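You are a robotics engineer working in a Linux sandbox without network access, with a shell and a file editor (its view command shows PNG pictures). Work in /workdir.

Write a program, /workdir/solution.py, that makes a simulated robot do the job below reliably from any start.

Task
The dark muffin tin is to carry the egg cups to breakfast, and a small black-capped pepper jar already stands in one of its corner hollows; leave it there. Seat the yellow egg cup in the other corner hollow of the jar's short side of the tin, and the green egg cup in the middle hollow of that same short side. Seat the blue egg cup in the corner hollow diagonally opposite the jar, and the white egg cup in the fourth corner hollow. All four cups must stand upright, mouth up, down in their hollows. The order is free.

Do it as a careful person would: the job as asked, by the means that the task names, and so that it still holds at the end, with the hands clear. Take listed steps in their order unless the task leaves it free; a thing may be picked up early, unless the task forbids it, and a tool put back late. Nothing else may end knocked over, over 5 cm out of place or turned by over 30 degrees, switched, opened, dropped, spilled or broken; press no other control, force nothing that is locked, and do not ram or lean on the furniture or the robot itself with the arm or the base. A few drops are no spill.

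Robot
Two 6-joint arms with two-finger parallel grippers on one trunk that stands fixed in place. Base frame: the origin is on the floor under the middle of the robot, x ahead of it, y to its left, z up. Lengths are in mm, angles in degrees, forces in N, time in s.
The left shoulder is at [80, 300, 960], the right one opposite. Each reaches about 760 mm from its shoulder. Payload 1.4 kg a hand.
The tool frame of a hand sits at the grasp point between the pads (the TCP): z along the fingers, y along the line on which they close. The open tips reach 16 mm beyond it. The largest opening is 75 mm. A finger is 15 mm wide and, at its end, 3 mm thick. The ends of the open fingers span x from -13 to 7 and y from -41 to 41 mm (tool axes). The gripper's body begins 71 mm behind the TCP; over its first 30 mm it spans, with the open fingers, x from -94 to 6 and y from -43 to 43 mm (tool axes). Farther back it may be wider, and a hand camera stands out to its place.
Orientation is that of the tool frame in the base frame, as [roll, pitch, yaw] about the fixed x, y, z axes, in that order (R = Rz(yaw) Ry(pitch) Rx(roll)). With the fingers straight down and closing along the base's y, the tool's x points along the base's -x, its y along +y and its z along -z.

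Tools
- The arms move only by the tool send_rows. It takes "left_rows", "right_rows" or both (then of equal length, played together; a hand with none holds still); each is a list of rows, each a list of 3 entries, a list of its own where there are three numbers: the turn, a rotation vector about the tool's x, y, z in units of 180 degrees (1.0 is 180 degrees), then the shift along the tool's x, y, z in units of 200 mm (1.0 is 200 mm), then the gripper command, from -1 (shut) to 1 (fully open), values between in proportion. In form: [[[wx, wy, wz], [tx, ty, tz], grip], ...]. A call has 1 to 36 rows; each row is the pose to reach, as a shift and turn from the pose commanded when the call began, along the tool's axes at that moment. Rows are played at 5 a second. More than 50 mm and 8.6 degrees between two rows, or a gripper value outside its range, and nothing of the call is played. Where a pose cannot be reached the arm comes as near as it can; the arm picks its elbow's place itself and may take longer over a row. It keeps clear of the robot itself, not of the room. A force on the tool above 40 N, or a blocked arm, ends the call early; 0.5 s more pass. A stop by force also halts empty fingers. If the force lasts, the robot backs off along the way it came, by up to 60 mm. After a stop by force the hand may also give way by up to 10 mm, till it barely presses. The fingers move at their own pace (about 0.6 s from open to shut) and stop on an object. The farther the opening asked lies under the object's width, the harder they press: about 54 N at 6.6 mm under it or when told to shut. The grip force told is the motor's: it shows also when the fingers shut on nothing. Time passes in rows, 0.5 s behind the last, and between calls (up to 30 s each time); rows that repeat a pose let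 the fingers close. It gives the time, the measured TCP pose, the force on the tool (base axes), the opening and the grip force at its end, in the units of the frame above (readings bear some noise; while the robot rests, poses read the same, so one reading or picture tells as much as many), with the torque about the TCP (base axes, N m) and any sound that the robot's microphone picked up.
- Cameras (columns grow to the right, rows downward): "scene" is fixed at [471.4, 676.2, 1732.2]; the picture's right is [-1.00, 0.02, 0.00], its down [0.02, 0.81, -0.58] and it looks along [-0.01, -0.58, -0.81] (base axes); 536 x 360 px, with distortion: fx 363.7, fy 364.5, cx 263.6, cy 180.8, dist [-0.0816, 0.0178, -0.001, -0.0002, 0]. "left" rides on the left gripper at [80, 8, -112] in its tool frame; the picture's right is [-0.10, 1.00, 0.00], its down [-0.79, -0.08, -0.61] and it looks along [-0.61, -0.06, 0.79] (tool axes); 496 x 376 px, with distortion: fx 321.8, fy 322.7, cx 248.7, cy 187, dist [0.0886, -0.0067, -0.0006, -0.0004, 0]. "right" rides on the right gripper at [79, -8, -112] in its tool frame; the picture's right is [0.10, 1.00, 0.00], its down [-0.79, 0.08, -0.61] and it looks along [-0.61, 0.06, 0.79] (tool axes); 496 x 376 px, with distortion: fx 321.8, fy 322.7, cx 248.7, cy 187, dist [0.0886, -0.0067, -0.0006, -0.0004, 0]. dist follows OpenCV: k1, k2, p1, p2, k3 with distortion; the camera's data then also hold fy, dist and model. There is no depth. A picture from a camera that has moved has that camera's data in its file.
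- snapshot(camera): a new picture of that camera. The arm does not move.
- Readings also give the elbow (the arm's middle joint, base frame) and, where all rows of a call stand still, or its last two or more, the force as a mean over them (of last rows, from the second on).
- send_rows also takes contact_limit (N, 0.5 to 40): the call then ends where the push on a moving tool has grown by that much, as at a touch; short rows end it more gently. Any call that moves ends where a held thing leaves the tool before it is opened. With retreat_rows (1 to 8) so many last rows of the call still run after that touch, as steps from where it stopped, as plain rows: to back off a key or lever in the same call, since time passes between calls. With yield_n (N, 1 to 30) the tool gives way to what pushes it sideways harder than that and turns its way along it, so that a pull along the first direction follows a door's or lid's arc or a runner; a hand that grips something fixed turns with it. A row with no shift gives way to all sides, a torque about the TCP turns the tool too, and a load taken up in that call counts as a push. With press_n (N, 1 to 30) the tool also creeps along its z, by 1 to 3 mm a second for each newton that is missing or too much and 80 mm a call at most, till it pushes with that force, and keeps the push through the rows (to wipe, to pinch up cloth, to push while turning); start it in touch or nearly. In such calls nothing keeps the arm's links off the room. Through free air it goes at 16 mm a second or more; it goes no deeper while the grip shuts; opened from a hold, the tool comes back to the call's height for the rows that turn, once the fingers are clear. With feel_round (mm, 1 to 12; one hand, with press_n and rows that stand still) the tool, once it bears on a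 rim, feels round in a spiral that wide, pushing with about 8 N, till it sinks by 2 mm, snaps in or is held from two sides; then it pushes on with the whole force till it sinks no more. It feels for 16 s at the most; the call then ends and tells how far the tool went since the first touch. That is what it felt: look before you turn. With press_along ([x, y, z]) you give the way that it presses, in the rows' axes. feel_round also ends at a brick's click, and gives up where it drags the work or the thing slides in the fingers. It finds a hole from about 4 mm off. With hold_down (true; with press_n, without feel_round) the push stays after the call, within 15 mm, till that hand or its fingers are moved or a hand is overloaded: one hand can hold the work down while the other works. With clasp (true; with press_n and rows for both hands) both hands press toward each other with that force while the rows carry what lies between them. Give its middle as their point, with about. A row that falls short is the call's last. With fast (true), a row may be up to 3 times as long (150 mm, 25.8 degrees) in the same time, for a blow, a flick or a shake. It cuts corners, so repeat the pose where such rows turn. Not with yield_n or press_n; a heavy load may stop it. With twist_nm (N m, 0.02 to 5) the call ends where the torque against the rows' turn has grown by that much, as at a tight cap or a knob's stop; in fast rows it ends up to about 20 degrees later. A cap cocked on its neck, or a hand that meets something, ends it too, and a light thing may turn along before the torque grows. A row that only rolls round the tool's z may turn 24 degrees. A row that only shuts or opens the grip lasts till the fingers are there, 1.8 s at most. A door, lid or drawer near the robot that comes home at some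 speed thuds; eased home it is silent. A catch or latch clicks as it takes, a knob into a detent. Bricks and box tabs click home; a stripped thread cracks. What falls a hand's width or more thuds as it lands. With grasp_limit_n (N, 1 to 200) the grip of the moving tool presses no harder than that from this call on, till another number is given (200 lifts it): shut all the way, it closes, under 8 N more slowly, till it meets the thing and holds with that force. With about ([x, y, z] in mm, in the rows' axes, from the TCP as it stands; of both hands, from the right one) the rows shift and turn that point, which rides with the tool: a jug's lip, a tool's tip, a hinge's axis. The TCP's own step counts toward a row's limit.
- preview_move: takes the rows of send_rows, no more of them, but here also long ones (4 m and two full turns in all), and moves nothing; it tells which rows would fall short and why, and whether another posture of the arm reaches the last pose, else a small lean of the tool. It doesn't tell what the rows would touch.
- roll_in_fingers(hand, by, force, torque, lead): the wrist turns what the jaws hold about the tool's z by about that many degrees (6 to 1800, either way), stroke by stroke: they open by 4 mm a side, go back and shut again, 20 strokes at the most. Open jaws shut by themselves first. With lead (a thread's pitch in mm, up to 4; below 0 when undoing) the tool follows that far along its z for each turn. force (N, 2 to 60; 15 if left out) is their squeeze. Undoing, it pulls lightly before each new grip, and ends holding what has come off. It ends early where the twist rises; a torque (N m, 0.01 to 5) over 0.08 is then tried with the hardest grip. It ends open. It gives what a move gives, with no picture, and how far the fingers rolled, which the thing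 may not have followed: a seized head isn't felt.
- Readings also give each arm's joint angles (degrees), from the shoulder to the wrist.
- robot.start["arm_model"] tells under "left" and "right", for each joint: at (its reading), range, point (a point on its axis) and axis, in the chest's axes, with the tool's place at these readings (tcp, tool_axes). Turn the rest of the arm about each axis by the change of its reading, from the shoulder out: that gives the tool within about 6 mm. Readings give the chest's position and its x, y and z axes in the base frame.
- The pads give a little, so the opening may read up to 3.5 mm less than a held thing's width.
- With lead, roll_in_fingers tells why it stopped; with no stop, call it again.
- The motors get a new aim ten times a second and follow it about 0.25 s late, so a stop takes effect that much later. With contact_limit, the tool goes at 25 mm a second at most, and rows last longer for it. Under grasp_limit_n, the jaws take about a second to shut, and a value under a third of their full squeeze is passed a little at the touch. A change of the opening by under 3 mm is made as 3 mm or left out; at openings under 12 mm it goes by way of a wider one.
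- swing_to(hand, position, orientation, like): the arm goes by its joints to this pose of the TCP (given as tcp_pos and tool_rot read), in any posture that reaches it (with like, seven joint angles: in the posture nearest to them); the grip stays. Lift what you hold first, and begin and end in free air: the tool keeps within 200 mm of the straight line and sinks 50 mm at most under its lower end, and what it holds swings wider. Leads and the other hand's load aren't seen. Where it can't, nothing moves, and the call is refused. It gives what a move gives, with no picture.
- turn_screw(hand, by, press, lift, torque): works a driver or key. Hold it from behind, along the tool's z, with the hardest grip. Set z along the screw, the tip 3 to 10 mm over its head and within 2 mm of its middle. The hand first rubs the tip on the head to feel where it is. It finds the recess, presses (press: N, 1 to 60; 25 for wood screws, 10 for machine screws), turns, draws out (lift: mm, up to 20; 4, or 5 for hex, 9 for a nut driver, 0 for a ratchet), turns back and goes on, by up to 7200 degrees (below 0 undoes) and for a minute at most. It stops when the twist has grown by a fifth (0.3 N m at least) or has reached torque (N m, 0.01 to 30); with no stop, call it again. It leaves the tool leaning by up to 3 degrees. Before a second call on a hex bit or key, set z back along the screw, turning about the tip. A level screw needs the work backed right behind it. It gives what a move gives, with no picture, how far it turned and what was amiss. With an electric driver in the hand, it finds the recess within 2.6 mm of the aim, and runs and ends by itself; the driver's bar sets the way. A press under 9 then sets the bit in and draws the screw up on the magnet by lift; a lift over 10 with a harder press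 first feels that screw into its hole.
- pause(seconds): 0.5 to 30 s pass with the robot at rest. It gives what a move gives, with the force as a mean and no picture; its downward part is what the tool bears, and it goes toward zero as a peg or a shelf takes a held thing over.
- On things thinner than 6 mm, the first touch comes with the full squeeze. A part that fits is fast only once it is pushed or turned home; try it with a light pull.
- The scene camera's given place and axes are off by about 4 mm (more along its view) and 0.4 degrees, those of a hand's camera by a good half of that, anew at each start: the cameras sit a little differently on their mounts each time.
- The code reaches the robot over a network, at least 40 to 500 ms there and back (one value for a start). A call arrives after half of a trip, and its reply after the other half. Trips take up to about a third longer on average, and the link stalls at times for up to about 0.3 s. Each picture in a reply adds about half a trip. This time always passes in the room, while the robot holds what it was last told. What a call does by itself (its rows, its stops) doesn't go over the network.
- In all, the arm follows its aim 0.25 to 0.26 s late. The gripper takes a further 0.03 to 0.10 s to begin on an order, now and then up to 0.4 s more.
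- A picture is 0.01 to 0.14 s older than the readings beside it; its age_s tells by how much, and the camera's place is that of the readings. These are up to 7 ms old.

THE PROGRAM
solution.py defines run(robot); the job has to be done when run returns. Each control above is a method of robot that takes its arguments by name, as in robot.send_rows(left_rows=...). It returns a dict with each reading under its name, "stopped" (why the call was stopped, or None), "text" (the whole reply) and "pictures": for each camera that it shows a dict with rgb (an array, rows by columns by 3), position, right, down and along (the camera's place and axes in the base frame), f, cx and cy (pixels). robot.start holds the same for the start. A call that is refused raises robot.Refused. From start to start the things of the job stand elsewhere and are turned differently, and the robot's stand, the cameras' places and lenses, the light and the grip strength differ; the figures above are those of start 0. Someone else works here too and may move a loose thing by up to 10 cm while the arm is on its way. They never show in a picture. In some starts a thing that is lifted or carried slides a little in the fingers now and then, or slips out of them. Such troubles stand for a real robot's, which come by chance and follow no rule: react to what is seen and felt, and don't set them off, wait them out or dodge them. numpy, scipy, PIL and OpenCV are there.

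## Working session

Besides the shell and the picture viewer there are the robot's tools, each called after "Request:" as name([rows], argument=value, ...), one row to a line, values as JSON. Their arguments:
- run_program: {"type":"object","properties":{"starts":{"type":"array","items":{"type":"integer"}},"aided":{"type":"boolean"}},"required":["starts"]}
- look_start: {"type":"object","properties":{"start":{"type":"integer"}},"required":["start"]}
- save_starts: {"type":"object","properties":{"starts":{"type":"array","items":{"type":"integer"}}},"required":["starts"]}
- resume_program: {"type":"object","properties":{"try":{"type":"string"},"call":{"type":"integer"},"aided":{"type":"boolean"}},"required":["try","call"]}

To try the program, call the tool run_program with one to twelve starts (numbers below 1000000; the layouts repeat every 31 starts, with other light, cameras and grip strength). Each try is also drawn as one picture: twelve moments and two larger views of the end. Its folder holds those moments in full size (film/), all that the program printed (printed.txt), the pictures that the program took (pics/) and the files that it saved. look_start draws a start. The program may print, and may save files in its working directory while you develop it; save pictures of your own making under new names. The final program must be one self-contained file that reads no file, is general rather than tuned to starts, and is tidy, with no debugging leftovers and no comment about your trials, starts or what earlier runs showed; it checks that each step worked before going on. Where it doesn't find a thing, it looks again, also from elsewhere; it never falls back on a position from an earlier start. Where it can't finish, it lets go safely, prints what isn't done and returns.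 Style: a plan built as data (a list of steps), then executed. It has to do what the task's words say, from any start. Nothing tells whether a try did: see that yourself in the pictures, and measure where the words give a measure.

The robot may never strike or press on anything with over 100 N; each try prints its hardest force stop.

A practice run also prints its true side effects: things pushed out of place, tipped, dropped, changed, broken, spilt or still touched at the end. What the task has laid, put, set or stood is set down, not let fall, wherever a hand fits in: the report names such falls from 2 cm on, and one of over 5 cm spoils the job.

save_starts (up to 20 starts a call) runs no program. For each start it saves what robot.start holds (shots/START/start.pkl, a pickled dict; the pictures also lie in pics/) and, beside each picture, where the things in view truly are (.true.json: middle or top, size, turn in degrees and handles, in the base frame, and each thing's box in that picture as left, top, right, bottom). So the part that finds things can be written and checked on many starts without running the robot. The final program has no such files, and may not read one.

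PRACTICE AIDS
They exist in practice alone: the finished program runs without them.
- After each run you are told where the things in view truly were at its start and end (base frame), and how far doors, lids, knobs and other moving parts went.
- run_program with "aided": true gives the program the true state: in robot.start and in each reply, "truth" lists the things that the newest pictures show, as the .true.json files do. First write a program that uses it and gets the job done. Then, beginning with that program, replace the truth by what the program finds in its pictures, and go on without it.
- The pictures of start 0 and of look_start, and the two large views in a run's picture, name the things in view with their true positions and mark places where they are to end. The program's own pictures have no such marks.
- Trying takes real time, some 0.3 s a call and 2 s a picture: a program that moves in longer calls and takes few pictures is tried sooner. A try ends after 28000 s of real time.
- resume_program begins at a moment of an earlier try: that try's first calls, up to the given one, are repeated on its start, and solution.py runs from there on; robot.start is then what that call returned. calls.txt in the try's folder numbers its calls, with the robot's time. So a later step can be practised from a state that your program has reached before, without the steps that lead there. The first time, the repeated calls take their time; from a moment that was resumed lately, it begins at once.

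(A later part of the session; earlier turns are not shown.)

View /workdir/view/m0.png

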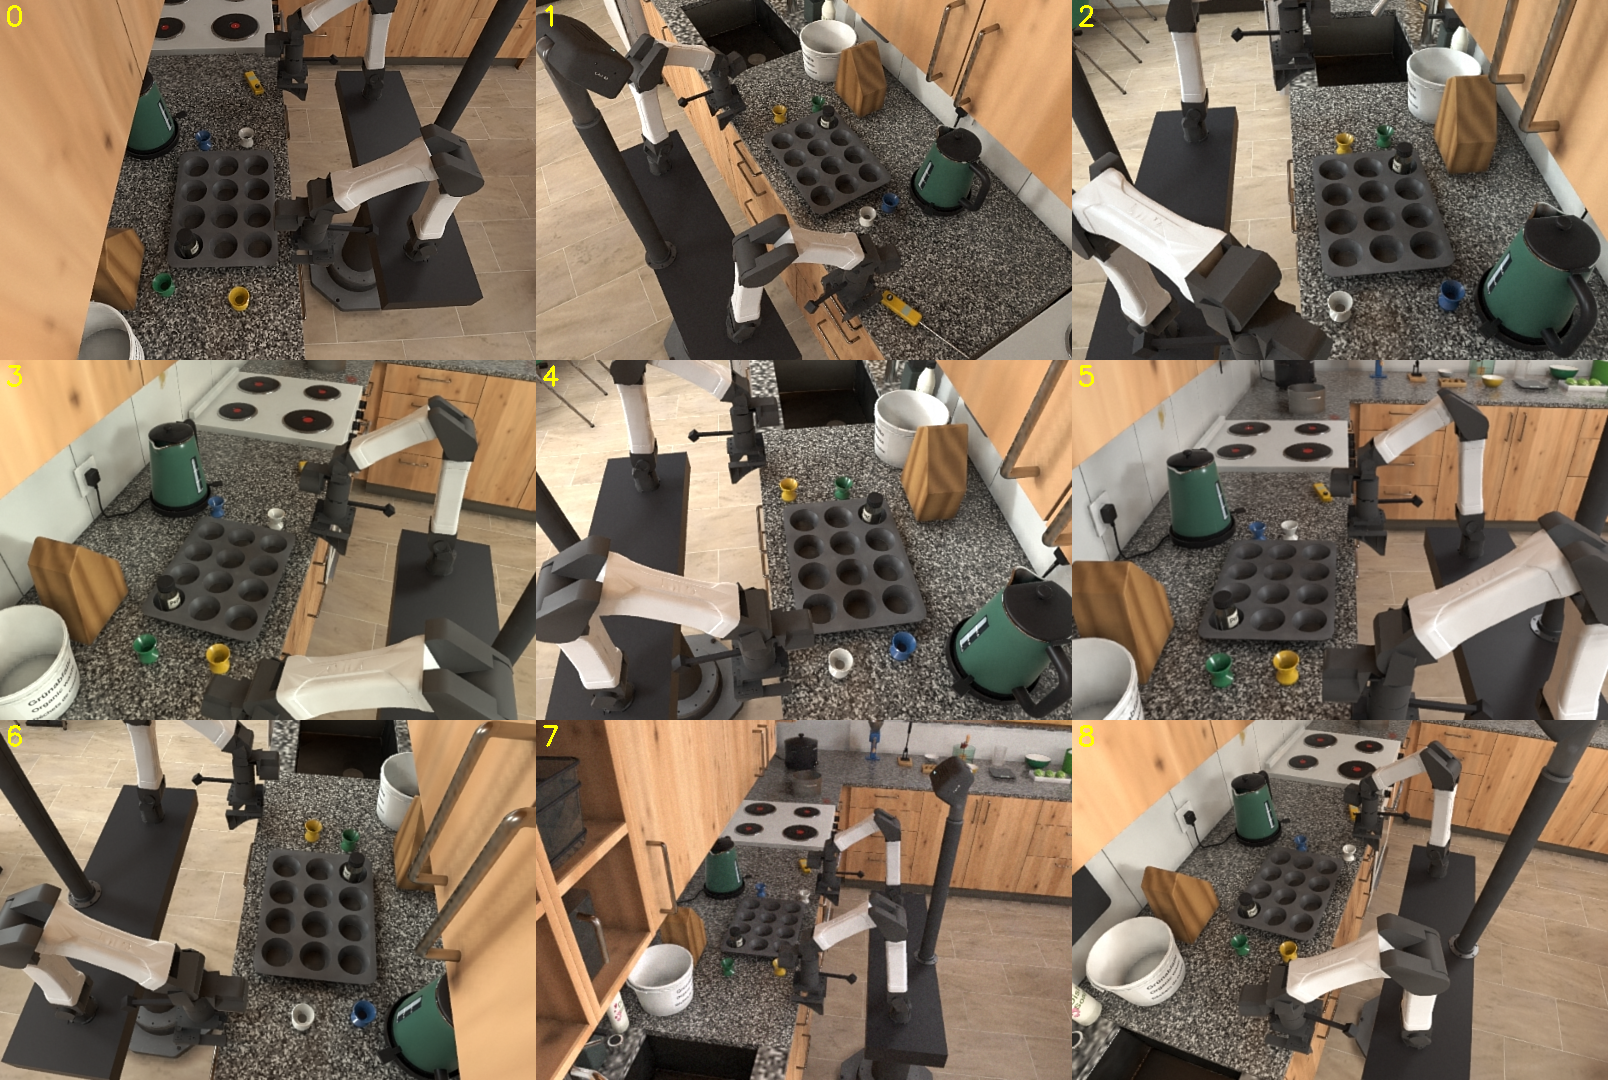

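View /workdir/view/m9.png

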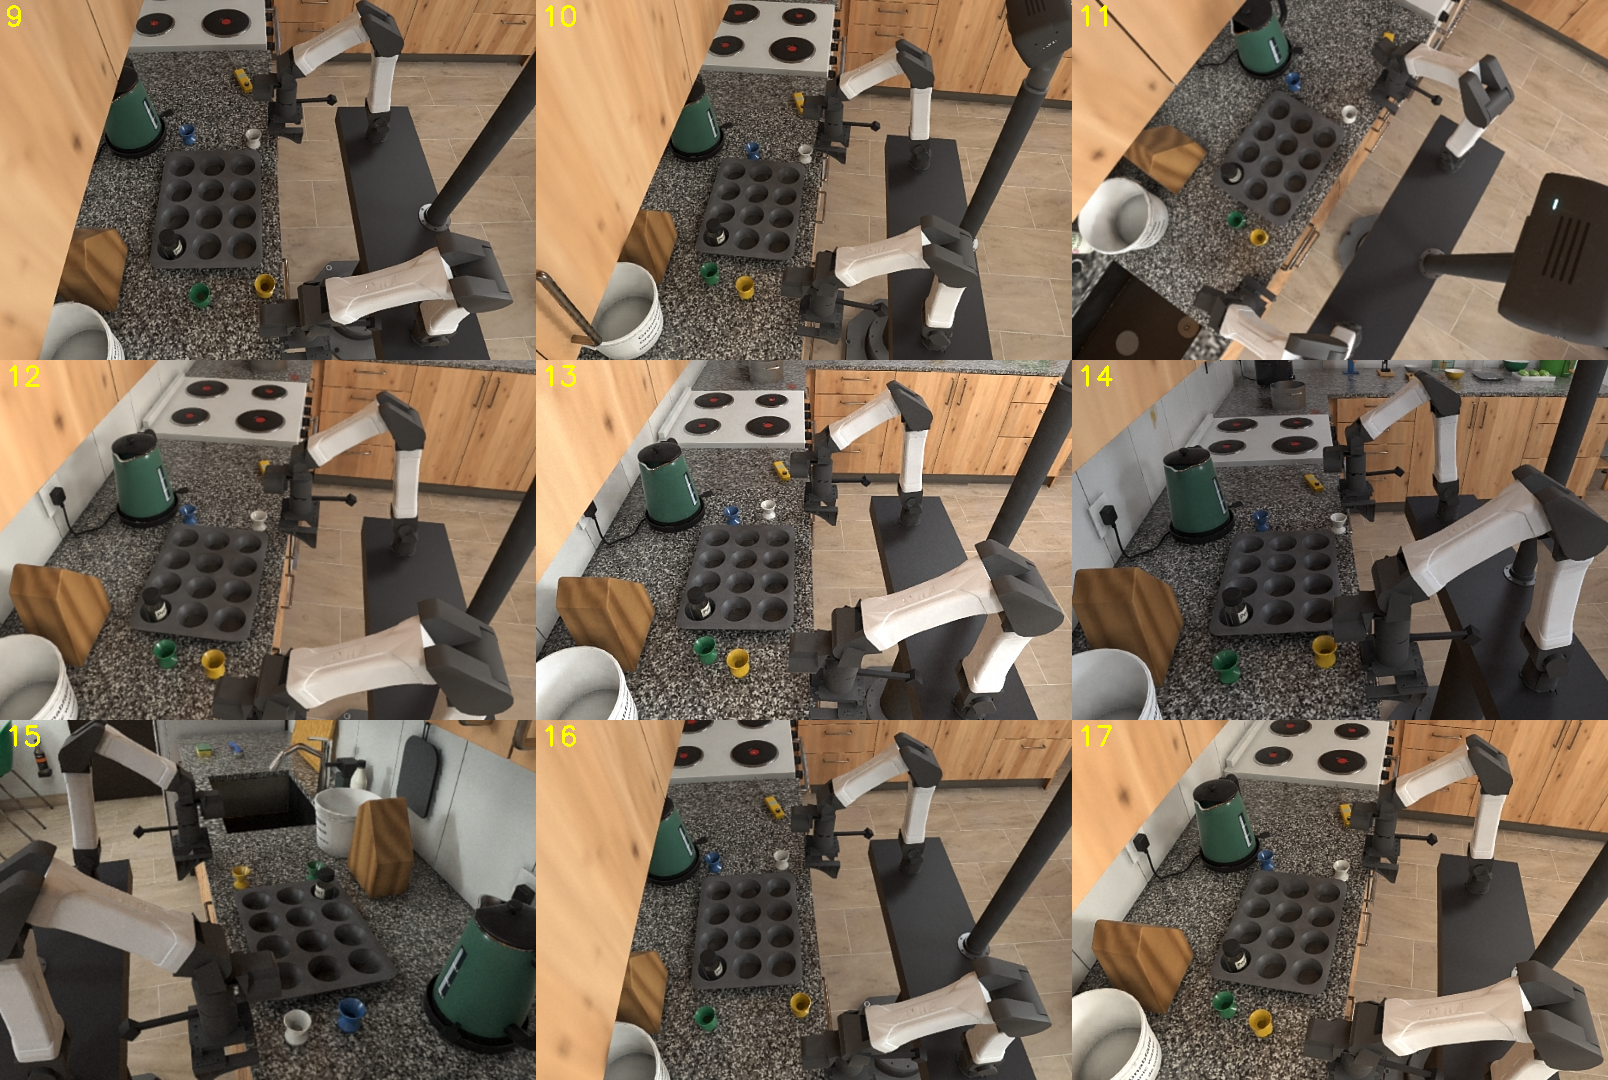

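View /workdir/view/m18.png

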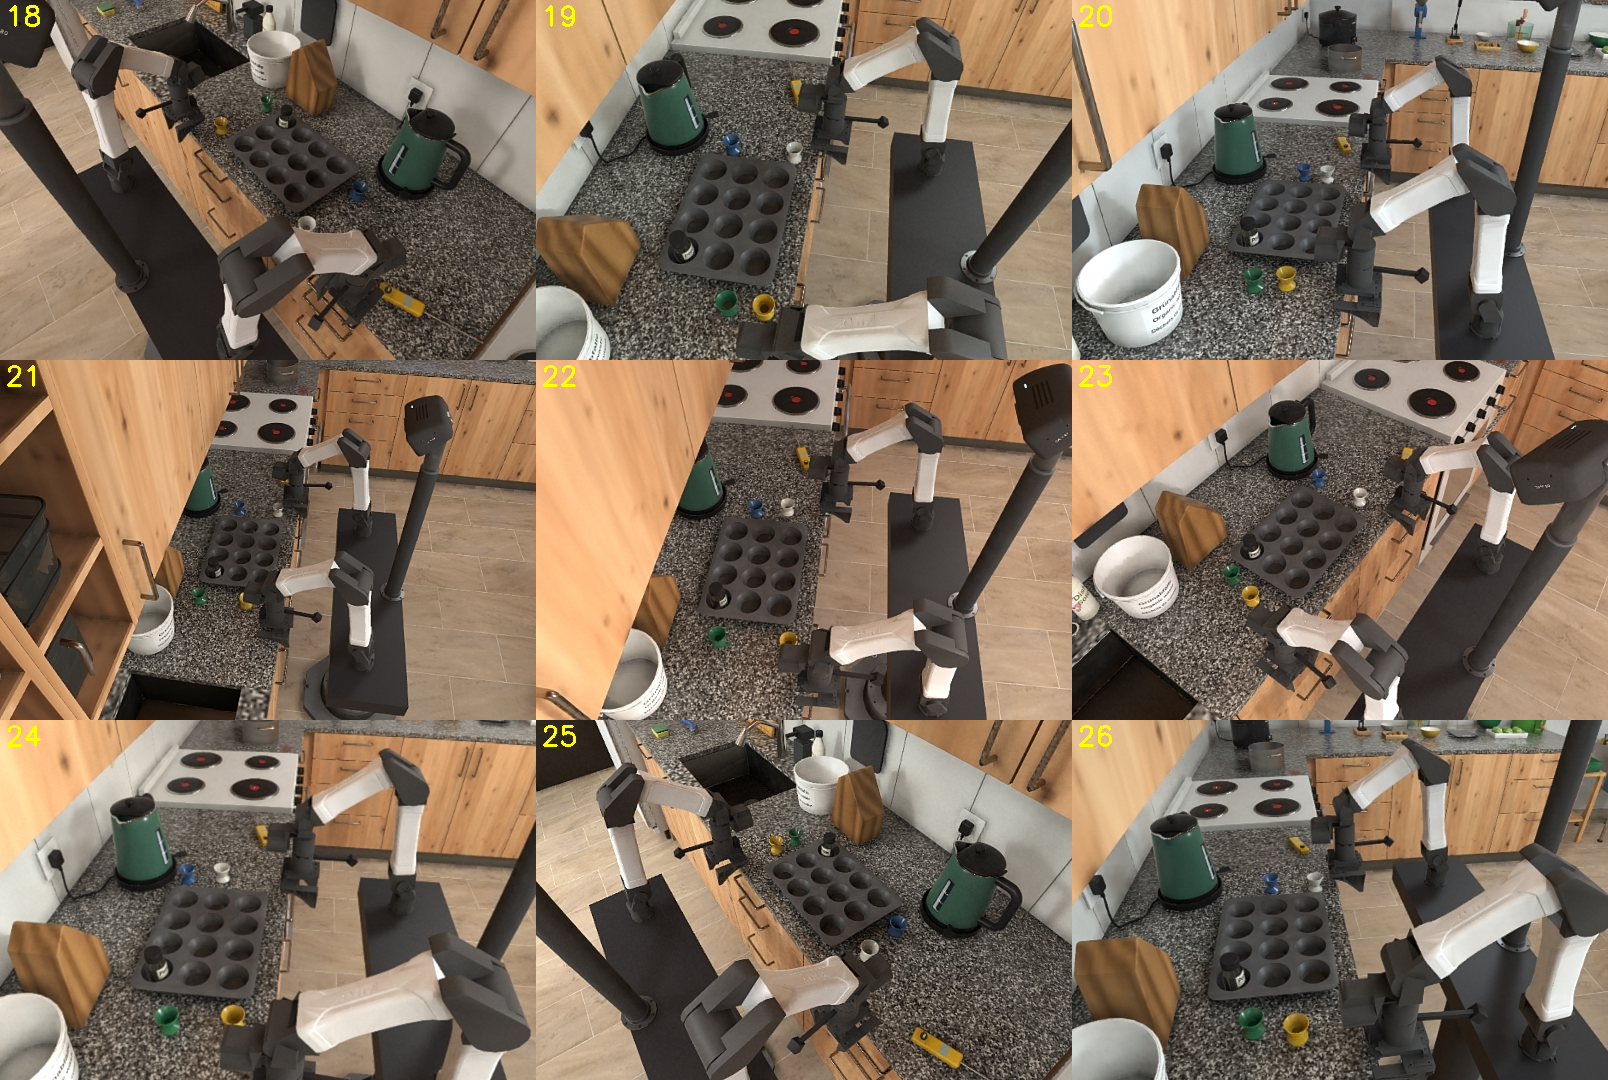

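```bash
cd /workdir; python3 -c "
import pickle, numpy as np, cv2
def g(s,box,k):
    d=pickle.load(open(f'shots/{s}/start.pkl','rb'))
    im=d['pictures']['scene']['rgb'][...,::-1]
    x0,y0,x1,y1=box
    return cv2.resize(im[y0:y1,x0:x1],None,fx=k,fy=k,interpolation=cv2.INTER_CUBIC)
cv2.imwrite('view/z.png',np.hstack([g(5,(100,140,300,340),4),g(15,(210,130,410,330),4)]))
"; cat shots/1/pics/000_scene.true.json | head -c 1500
```

```text
{"time_s": 0.0, "things": [{"name": "egg cup", "centre": [501.0, -209.0, 917.0], "size": [46.0, 40.0, 44.0], "yaw": -56.0, "tilt": 0, "foot_top_z": [895.0, 939.0], "box": [323, 206, 340, 227]}, {"name": "muffin tin", "top": [593.0, -90.0, 899.0], "size": [31.0, 31.0], "yaw": -90.0}, {"name": "egg cup", "centre": [610.0, 239.0, 917.0], "size": [46.0, 40.0, 44.0], "yaw": 178.0, "tilt": 0, "foot_top_z": [895.0, 939.0], "box": [276, 96, 289, 113]}, {"name": "muffin tin", "top": [510.0, 150.0, 899.0], "size": [31.0, 31.0], "yaw": -90.0}, {"name": "egg cup", "centre": [477.0, 264.0, 917.0], "size": [46.0, 40.0, 44.0], "yaw": -18.0, "tilt": 0, "foot_top_z": [895.0, 939.0], "box": [236, 105, 251, 123]}, {"name": "muffin tin", "top": [427.0, 150.0, 899.0], "size": [31.0, 31.0], "yaw": -90.0}, {"name": "egg cup", "centre": [583.0, -204.0, 917.0], "size": [46.0, 40.0, 44.0], "yaw": -179.0, "tilt": 0, "foot_top_z": [895.0, 939.0], "box": [346, 193, 363, 214]}, {"name": "muffin tin", "top": [427.0, -90.0, 899.0], "size": [31.0, 31.0], "yaw": -90.0}, {"name": "thermometer button", "centre": [416.0, -432.0, 917.0], "handles": [[416.0, -432.0, 921.0]], "moves": "slides", "axis": [0.0, 0.0, -1.0], "now": -0.0, "shut_open": [0.0, 5.0], "box": [350, 294, 357, 301]}, {"name": "probe thermometer", "centre": [452.0, -531.0, 904.0], "size": [34.0, 250.0, 18.0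], "yaw": -160.0, "tilt": 0, "foot_top_z": [895.0, 913.0], "box": [344, 289, 435, 361]}, {"name": "top utensil drawer", "centre": [545.0, -355
```

View /workdir/view/z.png

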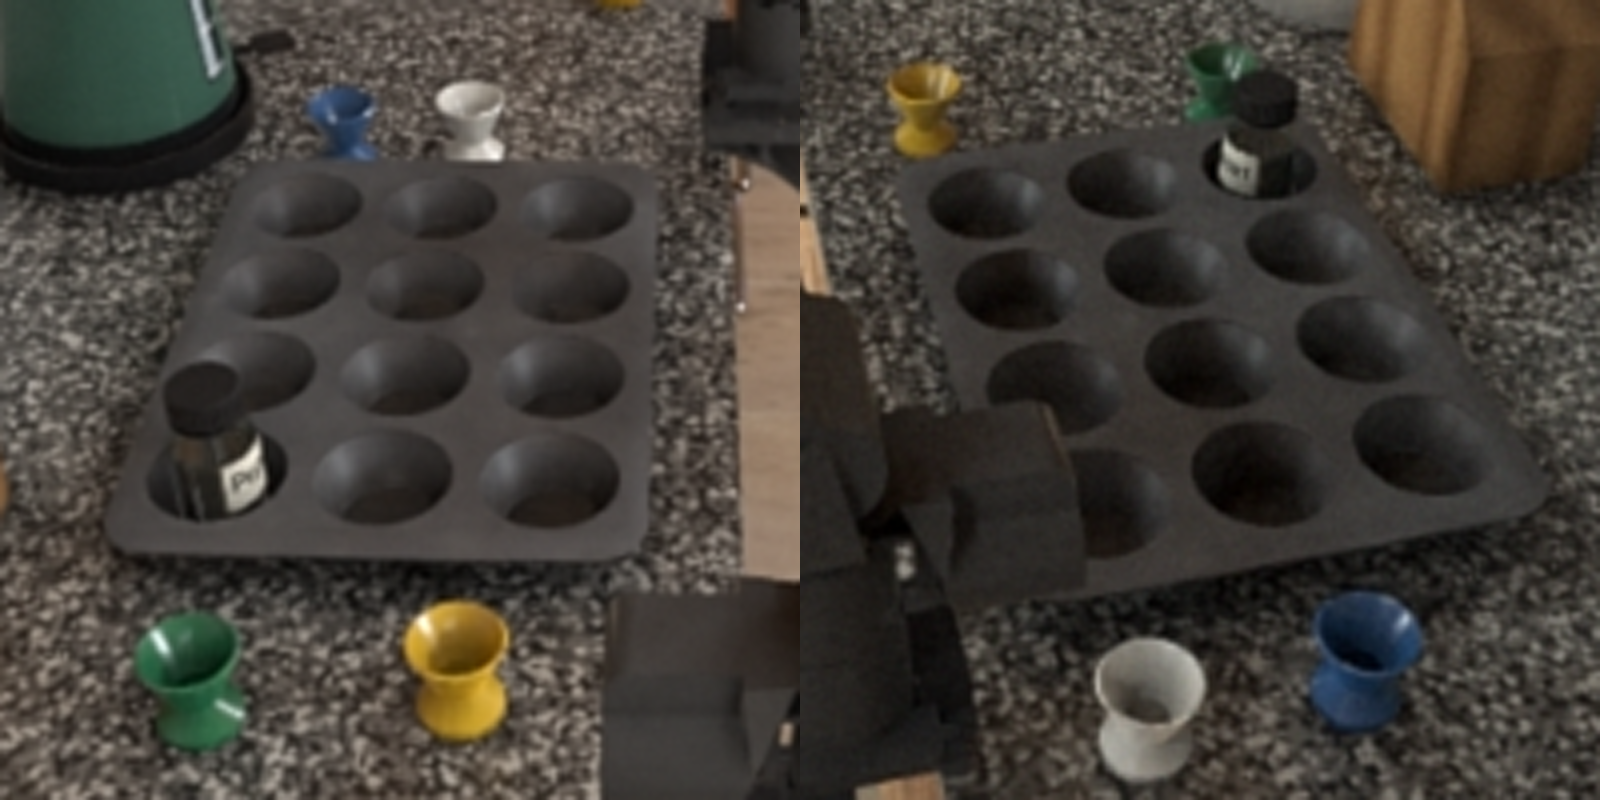

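```bash
cd /workdir; cat > kin.py <<'E'
import numpy as np, pickle
from scipy.spatial.transform import Rotation as Rot
from scipy.optimize import least_squares
class Kin:
    def __init__(s,m,chest=(0,0,960.)):
        idx=[i for i,a in enumerate(m['axis']) if np.linalg.norm(a)>.5]
        s.idx=idx
        s.at=np.array(m['at'])[idx]; s.rng=np.array(m['range'])[idx]
        s.pt=np.array(m['point'])[idx]+chest; s.ax=np.array(m['axis'])[idx]; s.ax/=np.linalg.norm(s.ax,axis=1)[:,None]
        s.tcp=np.array(m['tcp'])+chest
        s.R=Rot.from_matrix(np.array(m['tool_axes']).T).as_matrix()
    def fk(s,q,pts=False):
        R=np.eye(3); t=np.zeros(3); P=[]
        for a,p,d in zip(s.ax,s.pt,np.radians(np.asarray(q)-s.at)):
            P.append(R@p+t)
            r=Rot.from_rotvec(a*d).as_matrix()
            t=t+R@(p-r@p); R=R@r
        if pts: return R@s.tcp+t,R@s.R,np.array(P)
        return R@s.tcp+t,R@s.R
    def ik(s,p,R,q0=None):
        q0=s.at if q0 is None else q0
        def f(q):
            a,b=s.fk(q); return np.r_[a-p,200*Rot.from_matrix(R.T@b).as_rotvec()]
        r=least_squares(f,np.clip(q0,s.rng[:,0]+.01,s.rng[:,1]-.01),bounds=(s.rng[:,0],s.rng[:,1]))
        return r.x,np.linalg.norm(r.fun)
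def orient(az,pitch,roll=0):
    R0=np.diag([-1.,1,-1])
    return Rot.from_euler('z',az,degrees=True).as_matrix()@Rot.from_euler('y',-pitch,degrees=True).as_matrix()@R0@Rot.from_euler('z',roll,degrees=True).as_matrix()
E
python3 -c "
from kin import *
np.set_printoptions(precision=1,suppress=True)
d=pickle.load(open('shots/0/start.pkl','rb'))
k=Kin(d['arm_model']['left'])
for r in (400,450,500,550,600,620,640,660):
    for roll in (0,90):
      for p in range(0,70,2):
        q,e=k.ik(np.array([60+r,300,940.]),orient(0,p,roll))
        if e<.5 and q[2]>20: print(r,roll,p,q); break
print(k.fk([0,60,2,0,90,0],True))
"; python3 -c "
import pickle
for s in (1,2,21):
  d=pickle.load(open(f'/workdir/shots/{s}/start.pkl','rb'))
  print(d['text']); print(d['arm_model']['right'])
"
```

```text
400 0 0 [-0.  40.8 58.3 80.9 90.  -0. ]
400 90 0 [  6.3  29.6  76.3  74.1  90.  -83.7]
450 0 4 [-0.  54.2 33.7 88.  90.   0. ]
450 90 0 [  5.6  43.4  53.8  82.8  90.  -84.4]
500 0 16 [-0.  53.7 34.6 75.6 90.   0. ]
500 90 6 [  5.2  53.6  35.8  84.6  90.5 -84.8]
550 0 26 [-0.  57.7 29.  67.3 90.   0. ]
550 90 16 [  5.   57.9  29.5  76.6  91.4 -85.2]
600 0 36 [-0.  63.  22.1 58.9 90.   0. ]
600 90 26 [  4.8  64.3  20.5  69.2  92.1 -85.7]
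620 0 42 [-0.  58.2 34.3 45.5 90.   0. ]
620 90 32 [  4.7  59.4  33.   55.7  92.5 -86. ]
640 0 46 [-0.  60.8 31.7 41.6 90.   0. ]
640 90 36 [  4.6  62.3  29.6  52.2  92.7 -86.2]
660 0 50 [-0.  64.1 27.5 38.4 90.   0. ]
660 90 40 [  4.5  66.5  23.7  49.9  92.9 -86.5]
(array([ 729.7,  300. , 1333.9]), array([[ 0.5, -0. ,  0.9],
       [ 0. ,  1. ,  0. ],
       [-0.9,  0. ,  0.5]]), array([[  60. ,  300. ,  919.1],
       [  80. ,  300. ,  960. ],
       [ 308.7,  300. , 1092. ],
       [ 496.8,  300. , 1259.9],
       [ 543.6,  300.1, 1329.6],
       [ 593.3,  300. , 1311.3]]))
time_s: 0.0
left_tcp_pos: [292.4, 375.5, 887.5]
left_tool_rot: [-179.6, 0.1, 179.5]
left_ft_force: [0.4, -1.1, 0.5]
left_wrist_torque: [-0.01, -0.01, -0.01]
left_gripper_width: 75.1
left_finger_force: 0.1
left_joint angles: [-15.4, 7.1, 0.0, 118.6, 54.3, 89.6, -15.9]
left_elbow: [111.0, 314.2, 1222.0]
right_tcp_pos: [294.6, -376.5, 884.5]
right_tool_rot: [179.8, 0.6, -179.4]
right_ft_force: [-0.1, 0.3, -0.5]
right_wrist_torque: [0.03, 0.0, -0.03]
right_gripper_width: 75.1
right_finger_force: 0.1
right_joint angles: [-15.5, 7.3, 0.0, 119.0, 53.2, 89.6, -16.0]
right_elbow: [112.0, -314.1, 1222.1]
chest position: [0.1, -0.1, 960.0]
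chest axes: [[1.0, 0.0, 0.0], [0.0, 1.0, 0.0], [0.0, 0.0, 1.0]]
{'at': [-15.47, 7.3, 0.0, 119.02, 53.19, 89.64, -16.04], 'range': [[-148.0, 173.0], [-88.0, 118.0], [0.0, 0.0], [2.0, 175.0], [-88.0, 88.0], [2.0, 178.0], [-118.0, 118.0]], 'point': [[60.0, -300.0, -40.9], [79.3, -305.3, 0.0], [79.3, -305.3, 0.0], [111.6, -314.3, 261.9], [336.1, -376.4, 165.1], [374.8, -387.1, 91.4], [337.1, -376.5, 55.8]], 'axis': [[0.0, 0.0, 1.0], [0.2668, 0.9637, 0.0], [0.0, 0.0, 0.0], [0.2668, 0.9637, 0.0], [0.2668, 0.9637, 0.0], [-0.9637, 0.2668, -0.0086], [0.01, 0.0038, -0.9999]], 'slides': [False, False, False, False, False, False, False], 'tcp': [294.4, -376.4, -75.6], 'tool_axes': [[-0.9999, -0.0099, -0.01], [-0.0099, 0.9999, 0.0037], [0.01, 0.0038, -0.9999]]}
time_s: 0.0
left_tcp_pos: [306.3, 299.5, 1033.0]
left_tool_rot: [-179.7, 0.3, 179.8]
left_ft_force: [-0.8, 0.6, 0.0]
left_wrist_torque: [0.0, -0.03, 0.0]
left_gripper_width: 75.0
left_finger_force: 0.0
left_joint angles: [-0.1, 4.8, 0.0, 87.4, 87.5, 89.7, -0.2]
left_elbow: [102.0, 300.1, 1223.1]
right_tcp_pos: [236.9, -464.3, 1034.5]
right_tool_rot: [-179.5, 0.1, -180.0]
right_ft_force: [1.0, -0.3, -0.3]
right_wrist_torque: [-0.01, 0.01, 0.0]
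right_gripper_width: 75.0
right_finger_force: 0.0
right_joint angles: [-36.4, 1.4, 0.0, 90.7, 87.5, 90.3, -36.5]
right_elbow: [81.1, -315.8, 1223.9]
chest position: [-0.0, -0.1, 960.0]
chest axes: [[1.0, 0.0, 0.0], [0.0, 1.0, 0.0], [0.0, 0.0, 1.0]]
{'at': [-36.45, 1.42, 0.0, 90.68, 87.5, 90.3, -36.48], 'range': [[-148.0, 173.0], [-88.0, 118.0], [0.0, 0.0], [2.0, 175.0], [-88.0, 88.0], [2.0, 178.0], [-118.0, 118.0]], 'point': [[60.0, -300.0, -40.9], [76.1, -311.9, 0.0], [76.1, -311.9, 0.0], [81.3, -315.7, 263.9], [280.1, -462.5, 314.9], [312.2, -486.3, 241.2], [280.6, -463.1, 205.6]], 'axis': [[0.0, 0.0, 1.0], [0.5941, 0.8044, 0.0], [0.0, 0.0, 0.0], [0.5941, 0.8044, 0.0], [0.5941, 0.8044, 0.0], [-0.8044, 0.5941, -0.0071], [0.0026, -0.0083, -1.0]], 'slides': [False, False, False, False, False, False, False], 'tcp': [236.9, -464.2, 74.5], 'tool_axes': [[-1.0, -0.0005, -0.0026], [-0.0005, 1.0, -0.0084], [0.0026, -0.0083, -1.0]]}
time_s: 0.0
left_tcp_pos: [300.3, 245.4, 888.6]
left_tool_rot: [179.8, 0.5, 180.0]
left_ft_force: [1.0, -0.1, -0.3]
left_wrist_torque: [0.0, -0.02, 0.02]
left_gripper_width: 75.1
left_finger_force: 0.0
left_joint angles: [11.0, 7.2, 0.0, 118.1, 54.3, 90.3, 11.1]
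left_elbow: [112.0, 290.2, 1221.9]
right_tcp_pos: [301.0, -376.5, 888.3]
right_tool_rot: [-179.9, 2.4, -179.4]
right_ft_force: [0.6, 1.2, 0.9]
right_wrist_torque: [0.04, -0.02, 0.01]
right_gripper_width: 75.1
right_finger_force: 0.0
right_joint angles: [-15.3, 6.6, 0.0, 118.5, 52.6, 89.4, -15.8]
right_elbow: [109.0, -313.1, 1222.1]
chest position: [-0.0, -0.1, 959.9]
chest axes: [[1.0, 0.0, 0.0], [0.0, 1.0, 0.0], [0.0, 0.0, 1.0]]
{'at': [-15.31, 6.6, 0.0, 118.53, 52.55, 89.4, -15.85], 'range': [[-148.0, 173.0], [-88.0, 118.0], [0.0, 0.0], [2.0, 175.0], [-88.0, 88.0], [2.0, 178.0], [-118.0, 118.0]], 'point': [[60.0, -300.0, -40.9], [79.3, -305.3, 0.0], [79.3, -305.3, 0.0], [108.6, -313.3, 262.2], [335.1, -375.3, 170.3], [376.1, -386.5, 98.0], [339.5, -376.1, 61.1]], 'axis': [[0.0, 0.0, 1.0], [0.264, 0.9645, 0.0], [0.0, 0.0, 0.0], [0.264, 0.9645, 0.0], [0.264, 0.9645, 0.0], [-0.9637, 0.2638, -0.0404], [0.0417, -0.0006, -0.9991]], 'slides': [False, False, False, False, False, False, False], 'tcp': [301.0, -376.6, -71.6], 'tool_axes': [[-0.9991, -0.0097, -0.0417], [-0.0096, 1.0, -0.001], [0.0417, -0.0006, -0.9991]]}
```

```bash
cd /workdir; cat > common.txt <<'E'
import numpy as np, pickle, cv2, time
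from scipy.spatial.transform import Rotation as Rot
from scipy.optimize import least_squares
np.set_printoptions(precision=1,suppress=True,linewidth=200)
LOG=[]
def orient(az,pitch,roll=0):
    R0=np.diag([-1.,1,-1])
    return Rot.from_euler('z',az,degrees=True).as_matrix()@Rot.from_euler('y',-pitch,degrees=True).as_matrix()@R0@Rot.from_euler('z',roll,degrees=True).as_matrix()
def rpy(v): return Rot.from_euler('xyz',v,degrees=True).as_matrix()
class Arm:
    def __init__(s,robot,side):
        s.robot=robot; s.side=side; s.r=robot.start; s.grip=1.
        s.p,s.R=s.meas()
        s.base=np.array([60,300. if side=='left' else -300.])
    def meas(s): return np.array(s.r[s.side+'_tcp_pos']),rpy(s.r[s.side+'_tool_rot'])
    def az(s,p): return np.degrees(np.arctan2(p[1]-s.base[1],p[0]-s.base[0]))
    def go(s,p=None,R=None,grip=None,step=30,hold=1,tag='',**kw):
        p=s.p if p is None else np.array(p,float); R=s.R if R is None else R
        g=s.grip if grip is None else grip
        d=s.R.T@(p-s.p); w=Rot.from_matrix(s.R.T@R).as_rotvec(degrees=True)
        n=int(max(1,np.ceil(np.linalg.norm(d)/step),np.ceil(np.linalg.norm(w)/7)))
        rows=[[list(w*i/n/180),list(d*i/n/200),g] for i in range(1,n+1)]
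        rows+= [rows[-1]]*hold
        s.r=s.robot.send_rows(**{s.side+'_rows':rows},**kw)
        s.p,s.R,s.grip=p,R,g
        mp,mR=s.meas()
        print(tag,s.side,'t',s.r['time_s'],'cmd',p,'err',mp-p,Rot.from_matrix(mR@R.T).as_rotvec(degrees=True),'F',s.r[s.side+'_ft_force'],'w',s.r[s.side+'_gripper_width'],s.r[s.side+'_finger_force'],s.r['stopped'],list(s.r.get('pictures',{})))
        LOG.append(dict(tag=tag,side=s.side,p=p,R=R,r=s.r))
        return s.r
    def snap(s,cam=None,tag=''):
        r=s.robot.snapshot(camera=cam or s.side)
        LOG.append(dict(tag=tag,side=s.side,p=s.p,R=s.R,r=r)); return r
E
cat common.txt > solution.py; cat >> solution.py <<'E'
def run(robot):
    try: body(robot)
    finally: pickle.dump(LOG,open('log.pkl','wb'))
def body(robot):
    print([m for m in dir(robot) if not m.startswith('_')])
    L=Arm(robot,'left'); Rr=Arm(robot,'right')
    T=robot.start['truth']
    r=L.go(L.p+[0,0,150],orient(0,0),tag='up'); print(r['text']); print(r.keys())
    Rr.go(Rr.p+[0,0,150],orient(0,0),tag='up')
    r=L.snap('scene'); print(r['text']); print(r.keys())
    for p,pitch in (([480,300,1100],20),([560,200,1100],30),([560,180,1060],30),([600,250,1050],40),([500,420,1030],20),([510,425,990],20),([515,430,970],20),([515,430,1000],40),([640,380,1020],45),([660,390,980],45),([600,380,1020],45),([400,350,1060],10)):
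        L.go(p,orient(L.az(p),pitch),tag='p')
        L.snap('scene')
E
```

```text
(no output)
```

Request:
run_program(starts=[0], aided=true)

```text
start 0: the program ran to its end; ended at 32 s after 27 calls; force stops 0; side effects: none; picture: runs/003_start0/film.png
truly, at the start (base frame, mm): egg cup middle [503.0, -50.0, 917.0], turned -158.0 degrees; muffin tin top [643.0, 60.0, 899.0], turned -90.0 degrees; egg cup middle [693.0, 395.0, 917.0], turned -11.0 degrees; muffin tin top [560.0, 300.0, 899.0], turned -90.0 degrees; egg cup middle [520.0, 430.0, 917.0], turned -79.0 degrees; muffin tin top [477.0, 300.0, 899.0], turned -90.0 degrees; egg cup middle [630.0, -43.0, 917.0], turned -53.0 degrees; muffin tin top [477.0, 60.0, 899.0], turned -90.0 degrees; probe thermometer middle [502.0, -381.0, 904.0], turned -160.0 degrees; muffin tin middle [560.0, 180.0, 911.0], turned -90.0 degrees; top cutlery drawer middle [595.0, 375.0, 796.0], slid to 0.0 (shut 0.0, open 410.0); top utensil drawer middle [595.0, -205.0, 796.0], slid to 0.0 (shut 0.0, open 410.0); pepper jar middle [643.0, 300.0, 941.0], turned -90.0 degrees; middle cutlery drawer middle [570.0, 375.0, 588.0], slid to 0.0 (shut 0.0, open 410.0); middle utensil drawer middle [570.0, -205.0, 588.0], slid to 0.0 (shut 0.0, open 410.0); kettle switch middle [703.0, -138.0, 933.0], turned to 0.0 degrees (shut 0.0, open 14.0)
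truly, at the end (base frame, mm): egg cup middle [503.0, -50.0, 917.0], turned -158.0 degrees; muffin tin top [644.0, 61.0, 899.0], turned -89.0 degrees; egg cup middle [693.0, 395.0, 917.0], turned -11.0 degrees; muffin tin top [557.0, 300.0, 899.0], turned -89.0 degrees; egg cup middle [565.0, 437.0, 917.0], turned -73.0 degrees; muffin tin top [474.0, 299.0, 899.0], turned -89.0 degrees; egg cup middle [630.0, -43.0, 917.0], turned -53.0 degrees; muffin tin top [477.0, 59.0, 899.0], turned -89.0 degrees; thermometer button middle [466.0, -282.0, 917.0], slid to -0.0 (shut 0.0, open 5.0); probe thermometer middle [502.0, -381.0, 904.0], turned -160.0 degrees; cooker front left knob middle [380.0, -570.0, 857.0], turned to 180.0 degrees (shut 180.0, open 0.0); muffin tin middle [559.0, 180.0, 911.0], turned -89.0 degrees; pepper jar middle [642.0, 301.0, 941.0], turned -89.0 degrees; top cutlery drawer middle [595.0, 375.0, 796.0], slid to 0.0 (shut 0.0, open 410.0); top utensil drawer middle [595.0, -205.0, 796.0], slid to 0.0 (shut 0.0, open 410.0); cooker back left knob middle [380.0, -674.0, 857.0], turned to 180.0 degrees (shut 180.0, open 0.0)
truly, parts that move: top cutlery drawer slides from 0 (shut) to 410 (open) mm: 0 at the start, 0 to 0 on the way, 0 at the end; top utensil drawer slides from 0 (shut) to 410 (open) mm: 0 at the start, 0 to 0 on the way, 0 at the end; middle cutlery drawer slides from 0 (shut) to 410 (open) mm: 0 at the start, 0 to 0 on the way, 0 at the end; middle utensil drawer slides from 0 (shut) to 410 (open) mm: 0 at the start, 0 to 0 on the way, 0 at the end; kettle switch turns from 0 (shut) to 14 (open) degrees: 0 at the start, 0 to 0 on the way, 0 at the end; cooker front left knob turns from 180 (shut) to 0 (open) degrees: 180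 at the start, 180 to 180 on the way, 180 at the end; cooker back left knob turns from 180 (shut) to 0 (open) degrees: 180 at the start, 180 to 180 on the way, 180 at the end; thermometer button slides from 0 (shut) to 5 (open) mm: -0 at the start, -0 to -0 on the way, -0 at the end
.2, 884.3]
right_tool_rot: [179.6, 0.2, -179.8]
right_ft_force: [0.1, 0.3, -0.2]
right_wrist_torque: [0.02, -0.06, -0.02]
right_gripper_width: 74.9
right_finger_force: 0.1
right_joint angles: [-0.1, 8.0, 0.0, 118.3, 53.5, 89.6, -0.3]
right_elbow: [117.1, -300.0, 1221.1]
left joints allow a turn about the tool's z of: [110.0, -110.0]
chest position: [0.1, -0.1, 959.8]
chest axes: [[1.0, 0.0, 0.0], [0.0, 1.0, 0.0], [0.0, 0.0, 1.0]]
dict_keys(['stopped', 'text', 'time_s', 'left_tcp_pos', 'left_tool_rot', 'left_ft_force', 'left_wrist_torque', 'left_gripper_width', 'left_finger_force', 'left_joint angles', 'left_elbow', 'right_tcp_pos', 'right_tool_rot', 'right_ft_force', 'right_wrist_torque', 'right_gripper_width', 'right_finger_force', 'right_joint angles', 'right_elbow', "left joints allow a turn about the tool's z of", 'chest position', 'chest axes', 'truth', 'pictures'])
up right t 4.0 cmd [ 306.5 -299.2 1034.3] err [-0.9 -0.2 -1.4] [ 0.1 -0.3 -0.1] F [-1.9, -0.1, -2.4] w 74.9 0.0 None []
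taken
dict_keys(['stopped', 'text', 'taken', 'truth', 'pictures'])
p left t 6.0 cmd [ 480.  300. 1100.] err [-112.2   -1.4  -42.4] [-0.1 11.7 -0. ] F [-6.7, -0.8, -4.6] w 74.9 0.1 None []
p left t 8.6 cmd [ 560.  200. 1100.] err [-112.7    2.   -59.1] [ 0.1 11.9  0.3] F [0.8, 0.9, 0.7] w 74.9 0.1 None []
p left t 10.6 cmd [ 560.  180. 1060.] err [-118.8    2.4  -62.2] [ 0.3 12.5  0.2] F [5.4, 0.1, 2.2] w 74.9 0.1 None []
p left t 12.7 cmd [ 600.  250. 1050.] err [-120.9   -3.   -71.2] [-0.2 12.7 -0.2] F [4.1, -0.9, 1.3] w 74.9 0.1 None []
p left t 15.7 cmd [ 500.  420. 1030.] err [-122.1   -2.6  -44.7] [-0.2 11.2  0.2] F [-3.4, -1.9, -1.0] w 74.9 0.0 None []
p left t 17.7 cmd [510. 425. 990.] err [-130.5   -2.5  -42.2] [-0.  11.4 -0.2] F [0.3, 0.6, 1.6] w 74.9 0.1 None []
p left t 19.5 cmd [515. 430. 970.] err [-134.1   -1.6  -42.5] [-0.1 11.4 -0.1] F [0.2, -1.0, 1.4] w 74.9 0.0 None []
p left t 21.7 cmd [ 515.  430. 1000.] err [-128.7   -0.8  -49.6] [ 0.  12.5  0.1] F [3.2, -0.2, 1.6] w 74.9 0.1 None []
p left t 24.3 cmd [ 640.  380. 1020.] err [-131.6   -0.7  -72.8] [ 0.2 12.   0.1] F [-5.3, 0.2, -2.0] w 74.9 0.1 None []
p left t 26.3 cmd [660. 390. 980.] err [-119.4    0.9  -37.3] [1.8 5.3 0.1] F [-3.1, -2.1, 10.9] w 74.9 0.1 None []
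p left t 28.5 cmd [ 600.  380. 1020.] err [-125.4   -0.5  -69.2] [ 0.1 12.   0.3] F [5.9, 1.1, 1.3] w 74.9 0.1 None []
p left t 31.3 cmd [ 400.  350. 1060.] err [-108.    -0.6  -30.7] [-0.1 10.8 -0.1] F [3.4, -0.3, 1.4] w 74.9 0.1 None []
```

```bash
cd /workdir; ls -R runs/003_start0 | head -70; head -40 runs/003_start0/printed.txt; cat runs/003_start0/calls.txt | head -12
```

```text
runs/003_start0:
calls.txt
film
film.png
log.pkl
pics
printed.txt
solution.py

runs/003_start0/film:
00_0s.png
01_4s.png
02_9s.png
03_11s.png
04_13s.png
05_16s.png
06_20s.png
07_22s.png
08_25s.png
09_27s.png
10_32s.png
11_32s.png

runs/003_start0/pics:
000_left.json
000_left.png
000_right.json
000_right.png
000_scene.json
000_scene.png
003_scene.json
003_scene.png
005_scene.json
005_scene.png
007_scene.json
007_scene.png
009_scene.json
009_scene.png
011_scene.json
011_scene.png
013_scene.json
013_scene.png
015_scene.json
015_scene.png
017_scene.json
017_scene.png
019_scene.json
019_scene.png
021_scene.json
021_scene.png
023_scene.json
023_scene.png
025_scene.json
025_scene.png
027_scene.json
027_scene.png
['Refused', 'start']
up left t 1.9 cmd [ 306.5  299.2 1034.8] err [-5.1 -0.1 -3.2] [0. 0. 0.] F [-3.1, -0.1, -3.7] w 74.9 0.0 None []
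time_s: 1.9
left_tcp_pos: [301.4, 299.1, 1031.6]
left_tool_rot: [180.0, 0.0, -180.0]
left_ft_force: [-3.1, -0.1, -3.7]
left_wrist_torque: [-0.05, -0.03, -0.04]
left_gripper_width: 74.9
left_finger_force: 0.0
left_joint angles: [0.2, 3.9, 0.0, 88.8, 87.3, 90.0, 0.2]
left_elbow: [98.0, 299.9, 1223.0]
right_tcp_pos: [306.5, -299.2, 884.3]
right_tool_rot: [179.6, 0.2, -179.8]
right_ft_force: [0.1, 0.3, -0.2]
right_wrist_torque: [0.02, -0.06, -0.02]
right_gripper_width: 74.9
right_finger_force: 0.1
right_joint angles: [-0.1, 8.0, 0.0, 118.3, 53.5, 89.6, -0.3]
right_elbow: [117.1, -300.0, 1221.1]
left joints allow a turn about the tool's z of: [110.0, -110.0]
chest position: [0.1, -0.1, 959.8]
chest axes: [[1.0, 0.0, 0.0], [0.0, 1.0, 0.0], [0.0, 0.0, 1.0]]
dict_keys(['stopped', 'text', 'time_s', 'left_tcp_pos', 'left_tool_rot', 'left_ft_force', 'left_wrist_torque', 'left_gripper_width', 'left_finger_force', 'left_joint angles', 'left_elbow', 'right_tcp_pos', 'right_tool_rot', 'right_ft_force', 'right_wrist_torque', 'right_gripper_width', 'right_finger_force', 'right_joint angles', 'right_elbow', "left joints allow a turn about the tool's z of", 'chest position', 'chest axes', 'truth', 'pictures'])
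up right t 4.0 cmd [ 306.5 -299.2 1034.3] err [-0.9 -0.2 -1.4] [ 0.1 -0.3 -0.1] F [-1.9, -0.1, -2.4] w 74.9 0.0 None []
taken
dict_keys(['stopped', 'text', 'taken', 'truth', 'pictures'])
p left t 6.0 cmd [ 480.  300. 1100.] err [-112.2   -1.4  -42.4] [-0.1 11.7 -0. ] F [-6.7, -0.8, -4.6] w 74.9 0.1 None []
p left t 8.6 cmd [ 560.  200. 1100.] err [-112.7    2.   -59.1] [ 0.1 11.9  0.3] F [0.8, 0.9, 0.7] w 74.9 0.1 None []
p left t 10.6 cmd [ 560.  180. 1060.] err [-118.8    2.4  -62.2] [ 0.3 12.5  0.2] F [5.4, 0.1, 2.2] w 74.9 0.1 None []
p left t 12.7 cmd [ 600.  250. 1050.] err [-120.9   -3.   -71.2] [-0.2 12.7 -0.2] F [4.1, -0.9, 1.3] w 74.9 0.1 None []
p left t 15.7 cmd [ 500.  420. 1030.] err [-122.1   -2.6  -44.7] [-0.2 11.2  0.2] F [-3.4, -1.9, -1.0] w 74.9 0.0 None []
p left t 17.7 cmd [510. 425. 990.] err [-130.5   -2.5  -42.2] [-0.  11.4 -0.2] F [0.3, 0.6, 1.6] w 74.9 0.1 None []
p left t 19.5 cmd [515. 430. 970.] err [-134.1   -1.6  -42.5] [-0.1 11.4 -0.1] F [0.2, -1.0, 1.4] w 74.9 0.0 None []
p left t 21.7 cmd [ 515.  430. 1000.] err [-128.7   -0.8  -49.6] [ 0.  12.5  0.1] F [3.2, -0.2, 1.6] w 74.9 0.1 None []
p left t 24.3 cmd [ 640.  380. 1020.] err [-131.6   -0.7  -72.8] [ 0.2 12.   0.1] F [-5.3, 0.2, -2.0] w 74.9 0.1 None []
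p left t 26.3 cmd [660. 390. 980.] err [-119.4    0.9  -37.3] [1.8 5.3 0.1] F [-3.1, -2.1, 10.9] w 74.9 0.1 None []
p left t 28.5 cmd [ 600.  380. 1020.] err [-125.4   -0.5  -69.2] [ 0.1 12.   0.3] F [5.9, 1.1, 1.3] w 74.9 0.1 None []
p left t 31.3 cmd [ 400.  350. 1060.] err [-108.    -0.6  -30.7] [-0.1 10.8 -0.1] F [3.4, -0.3, 1.4] w 74.9 0.1 None []
1 1.9 s send_rows
2 4.0 s send_rows
3 4.3 s snapshot
4 6.0 s send_rows
5 6.3 s snapshot
6 8.6 s send_rows
7 8.9 s snapshot
8 10.6 s send_rows
9 10.9 s snapshot
10 12.7 s send_rows
11 13.1 s snapshot
12 15.7 s send_rows
```

View /workdir/runs/003_start0/film.png

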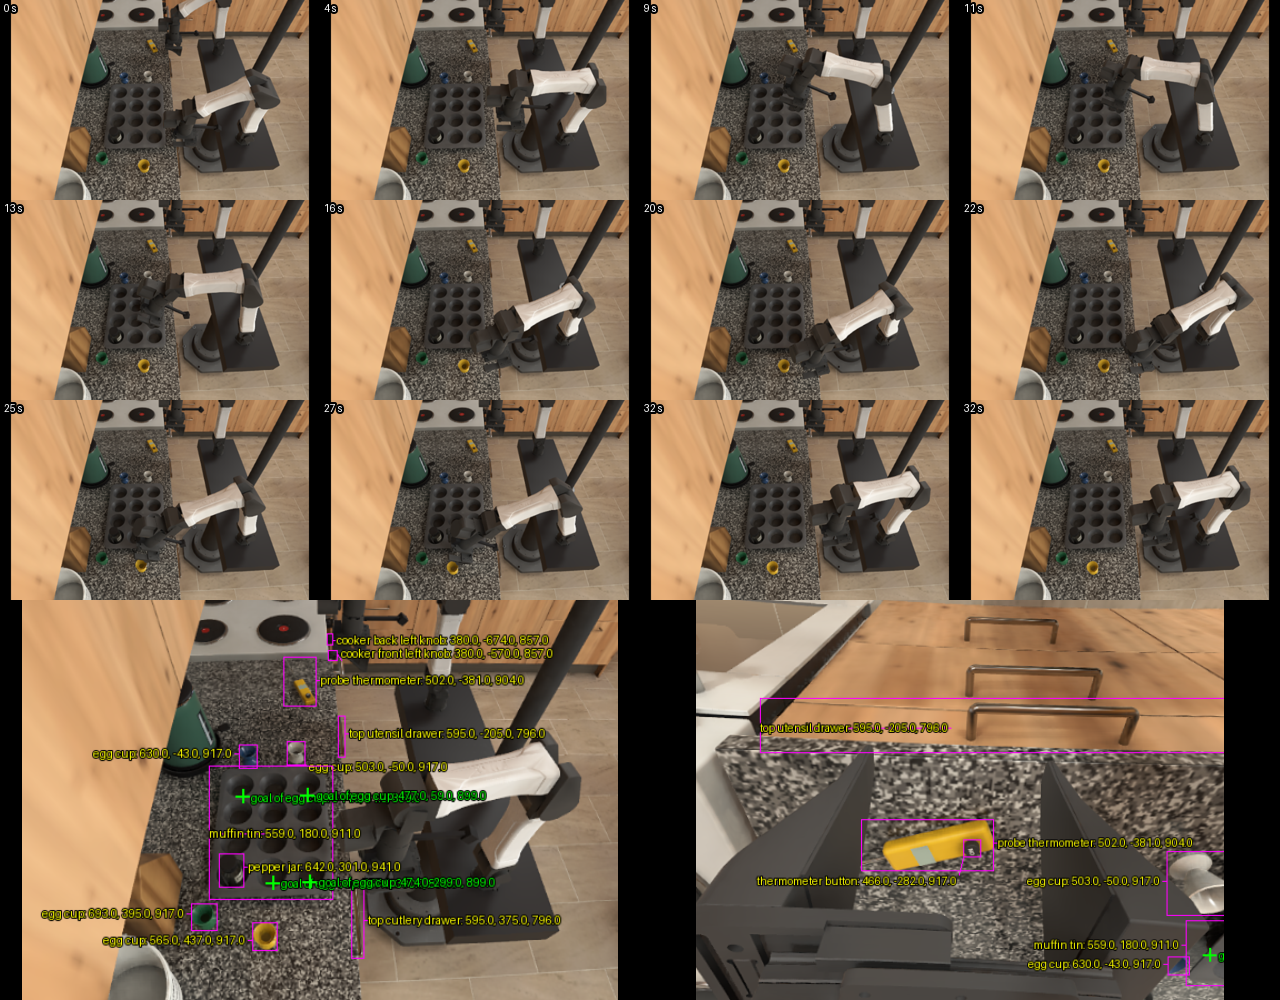

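```bash
cd /workdir; python3 -c "
from kin import *
np.set_printoptions(precision=1,suppress=True)
d=pickle.load(open('shots/0/start.pkl','rb'))
k=Kin(d['arm_model']['left'])
print('min pitch (J4<=84, J3>=20)')
rs=range(250,700,50)
print('     ',list(rs))
for z in (940,970,1000,1030,1060,1100,1150,1200):
    o=[]
    for r in rs:
      ok=-1
      for p in range(-10,90,2):
        q,e=k.ik(np.array([60+r,300,z*1.]),orient(0,p,0))
        if e<.5 and q[2]>20 and q[3]<84: ok=p; break
      o.append('%4d'%ok)
    print(z,' '.join(o))
"
python3 - <<'E'
s=open('/workdir/common.txt').read()
k=open('/workdir/kin.py').read()
k=k[k.index('class Kin'):k.index('def orient')]
s=s.replace('class Arm:',k+'class Arm:')
s=s.replace("s.p,s.R=s.meas()\n","s.p,s.R=s.meas(); s.k=Kin(robot.start['arm_model'][side]); s.q=s.k.at\n",1)
s=s.replace("        rows+= [rows[-1]]*hold\n","""        q=s.q
        for w_,d_,_ in rows:
            q,e=s.k.ik(s.p+s.R@np.array(d_)*200,s.R@Rot.from_rotvec(np.array(w_)*np.pi).as_matrix(),q)
            if e>1: print('UNREACHABLE',tag,p,q,e); return None
        s.q=q
        rows+= [rows[-1]]*hold
""")
s=s.replace(",list(s.r.get('pictures',{})))",",'q',q)")
open('/workdir/common.txt','w').write(s)
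E
```

```text
min pitch (J4<=84, J3>=20)
      [250, 300, 350, 400, 450, 500, 550, 600, 650]
940  -10  -10   -8    0    6   16   26   36   48
970  -10   -6   -2    4   10   18   30   40   50
1000   -4    0    4    8   14   22   32   44   54
1030    4    6   10   14   20   26   36   46   56
1060   12   12   14   18   24   32   40   50   60
1100   22   20   22   26   30   38   46   56   66
1150   32   32   32   34   40   46   54   64   74
1200   42   42   42   44   50   56   64   72   82
```

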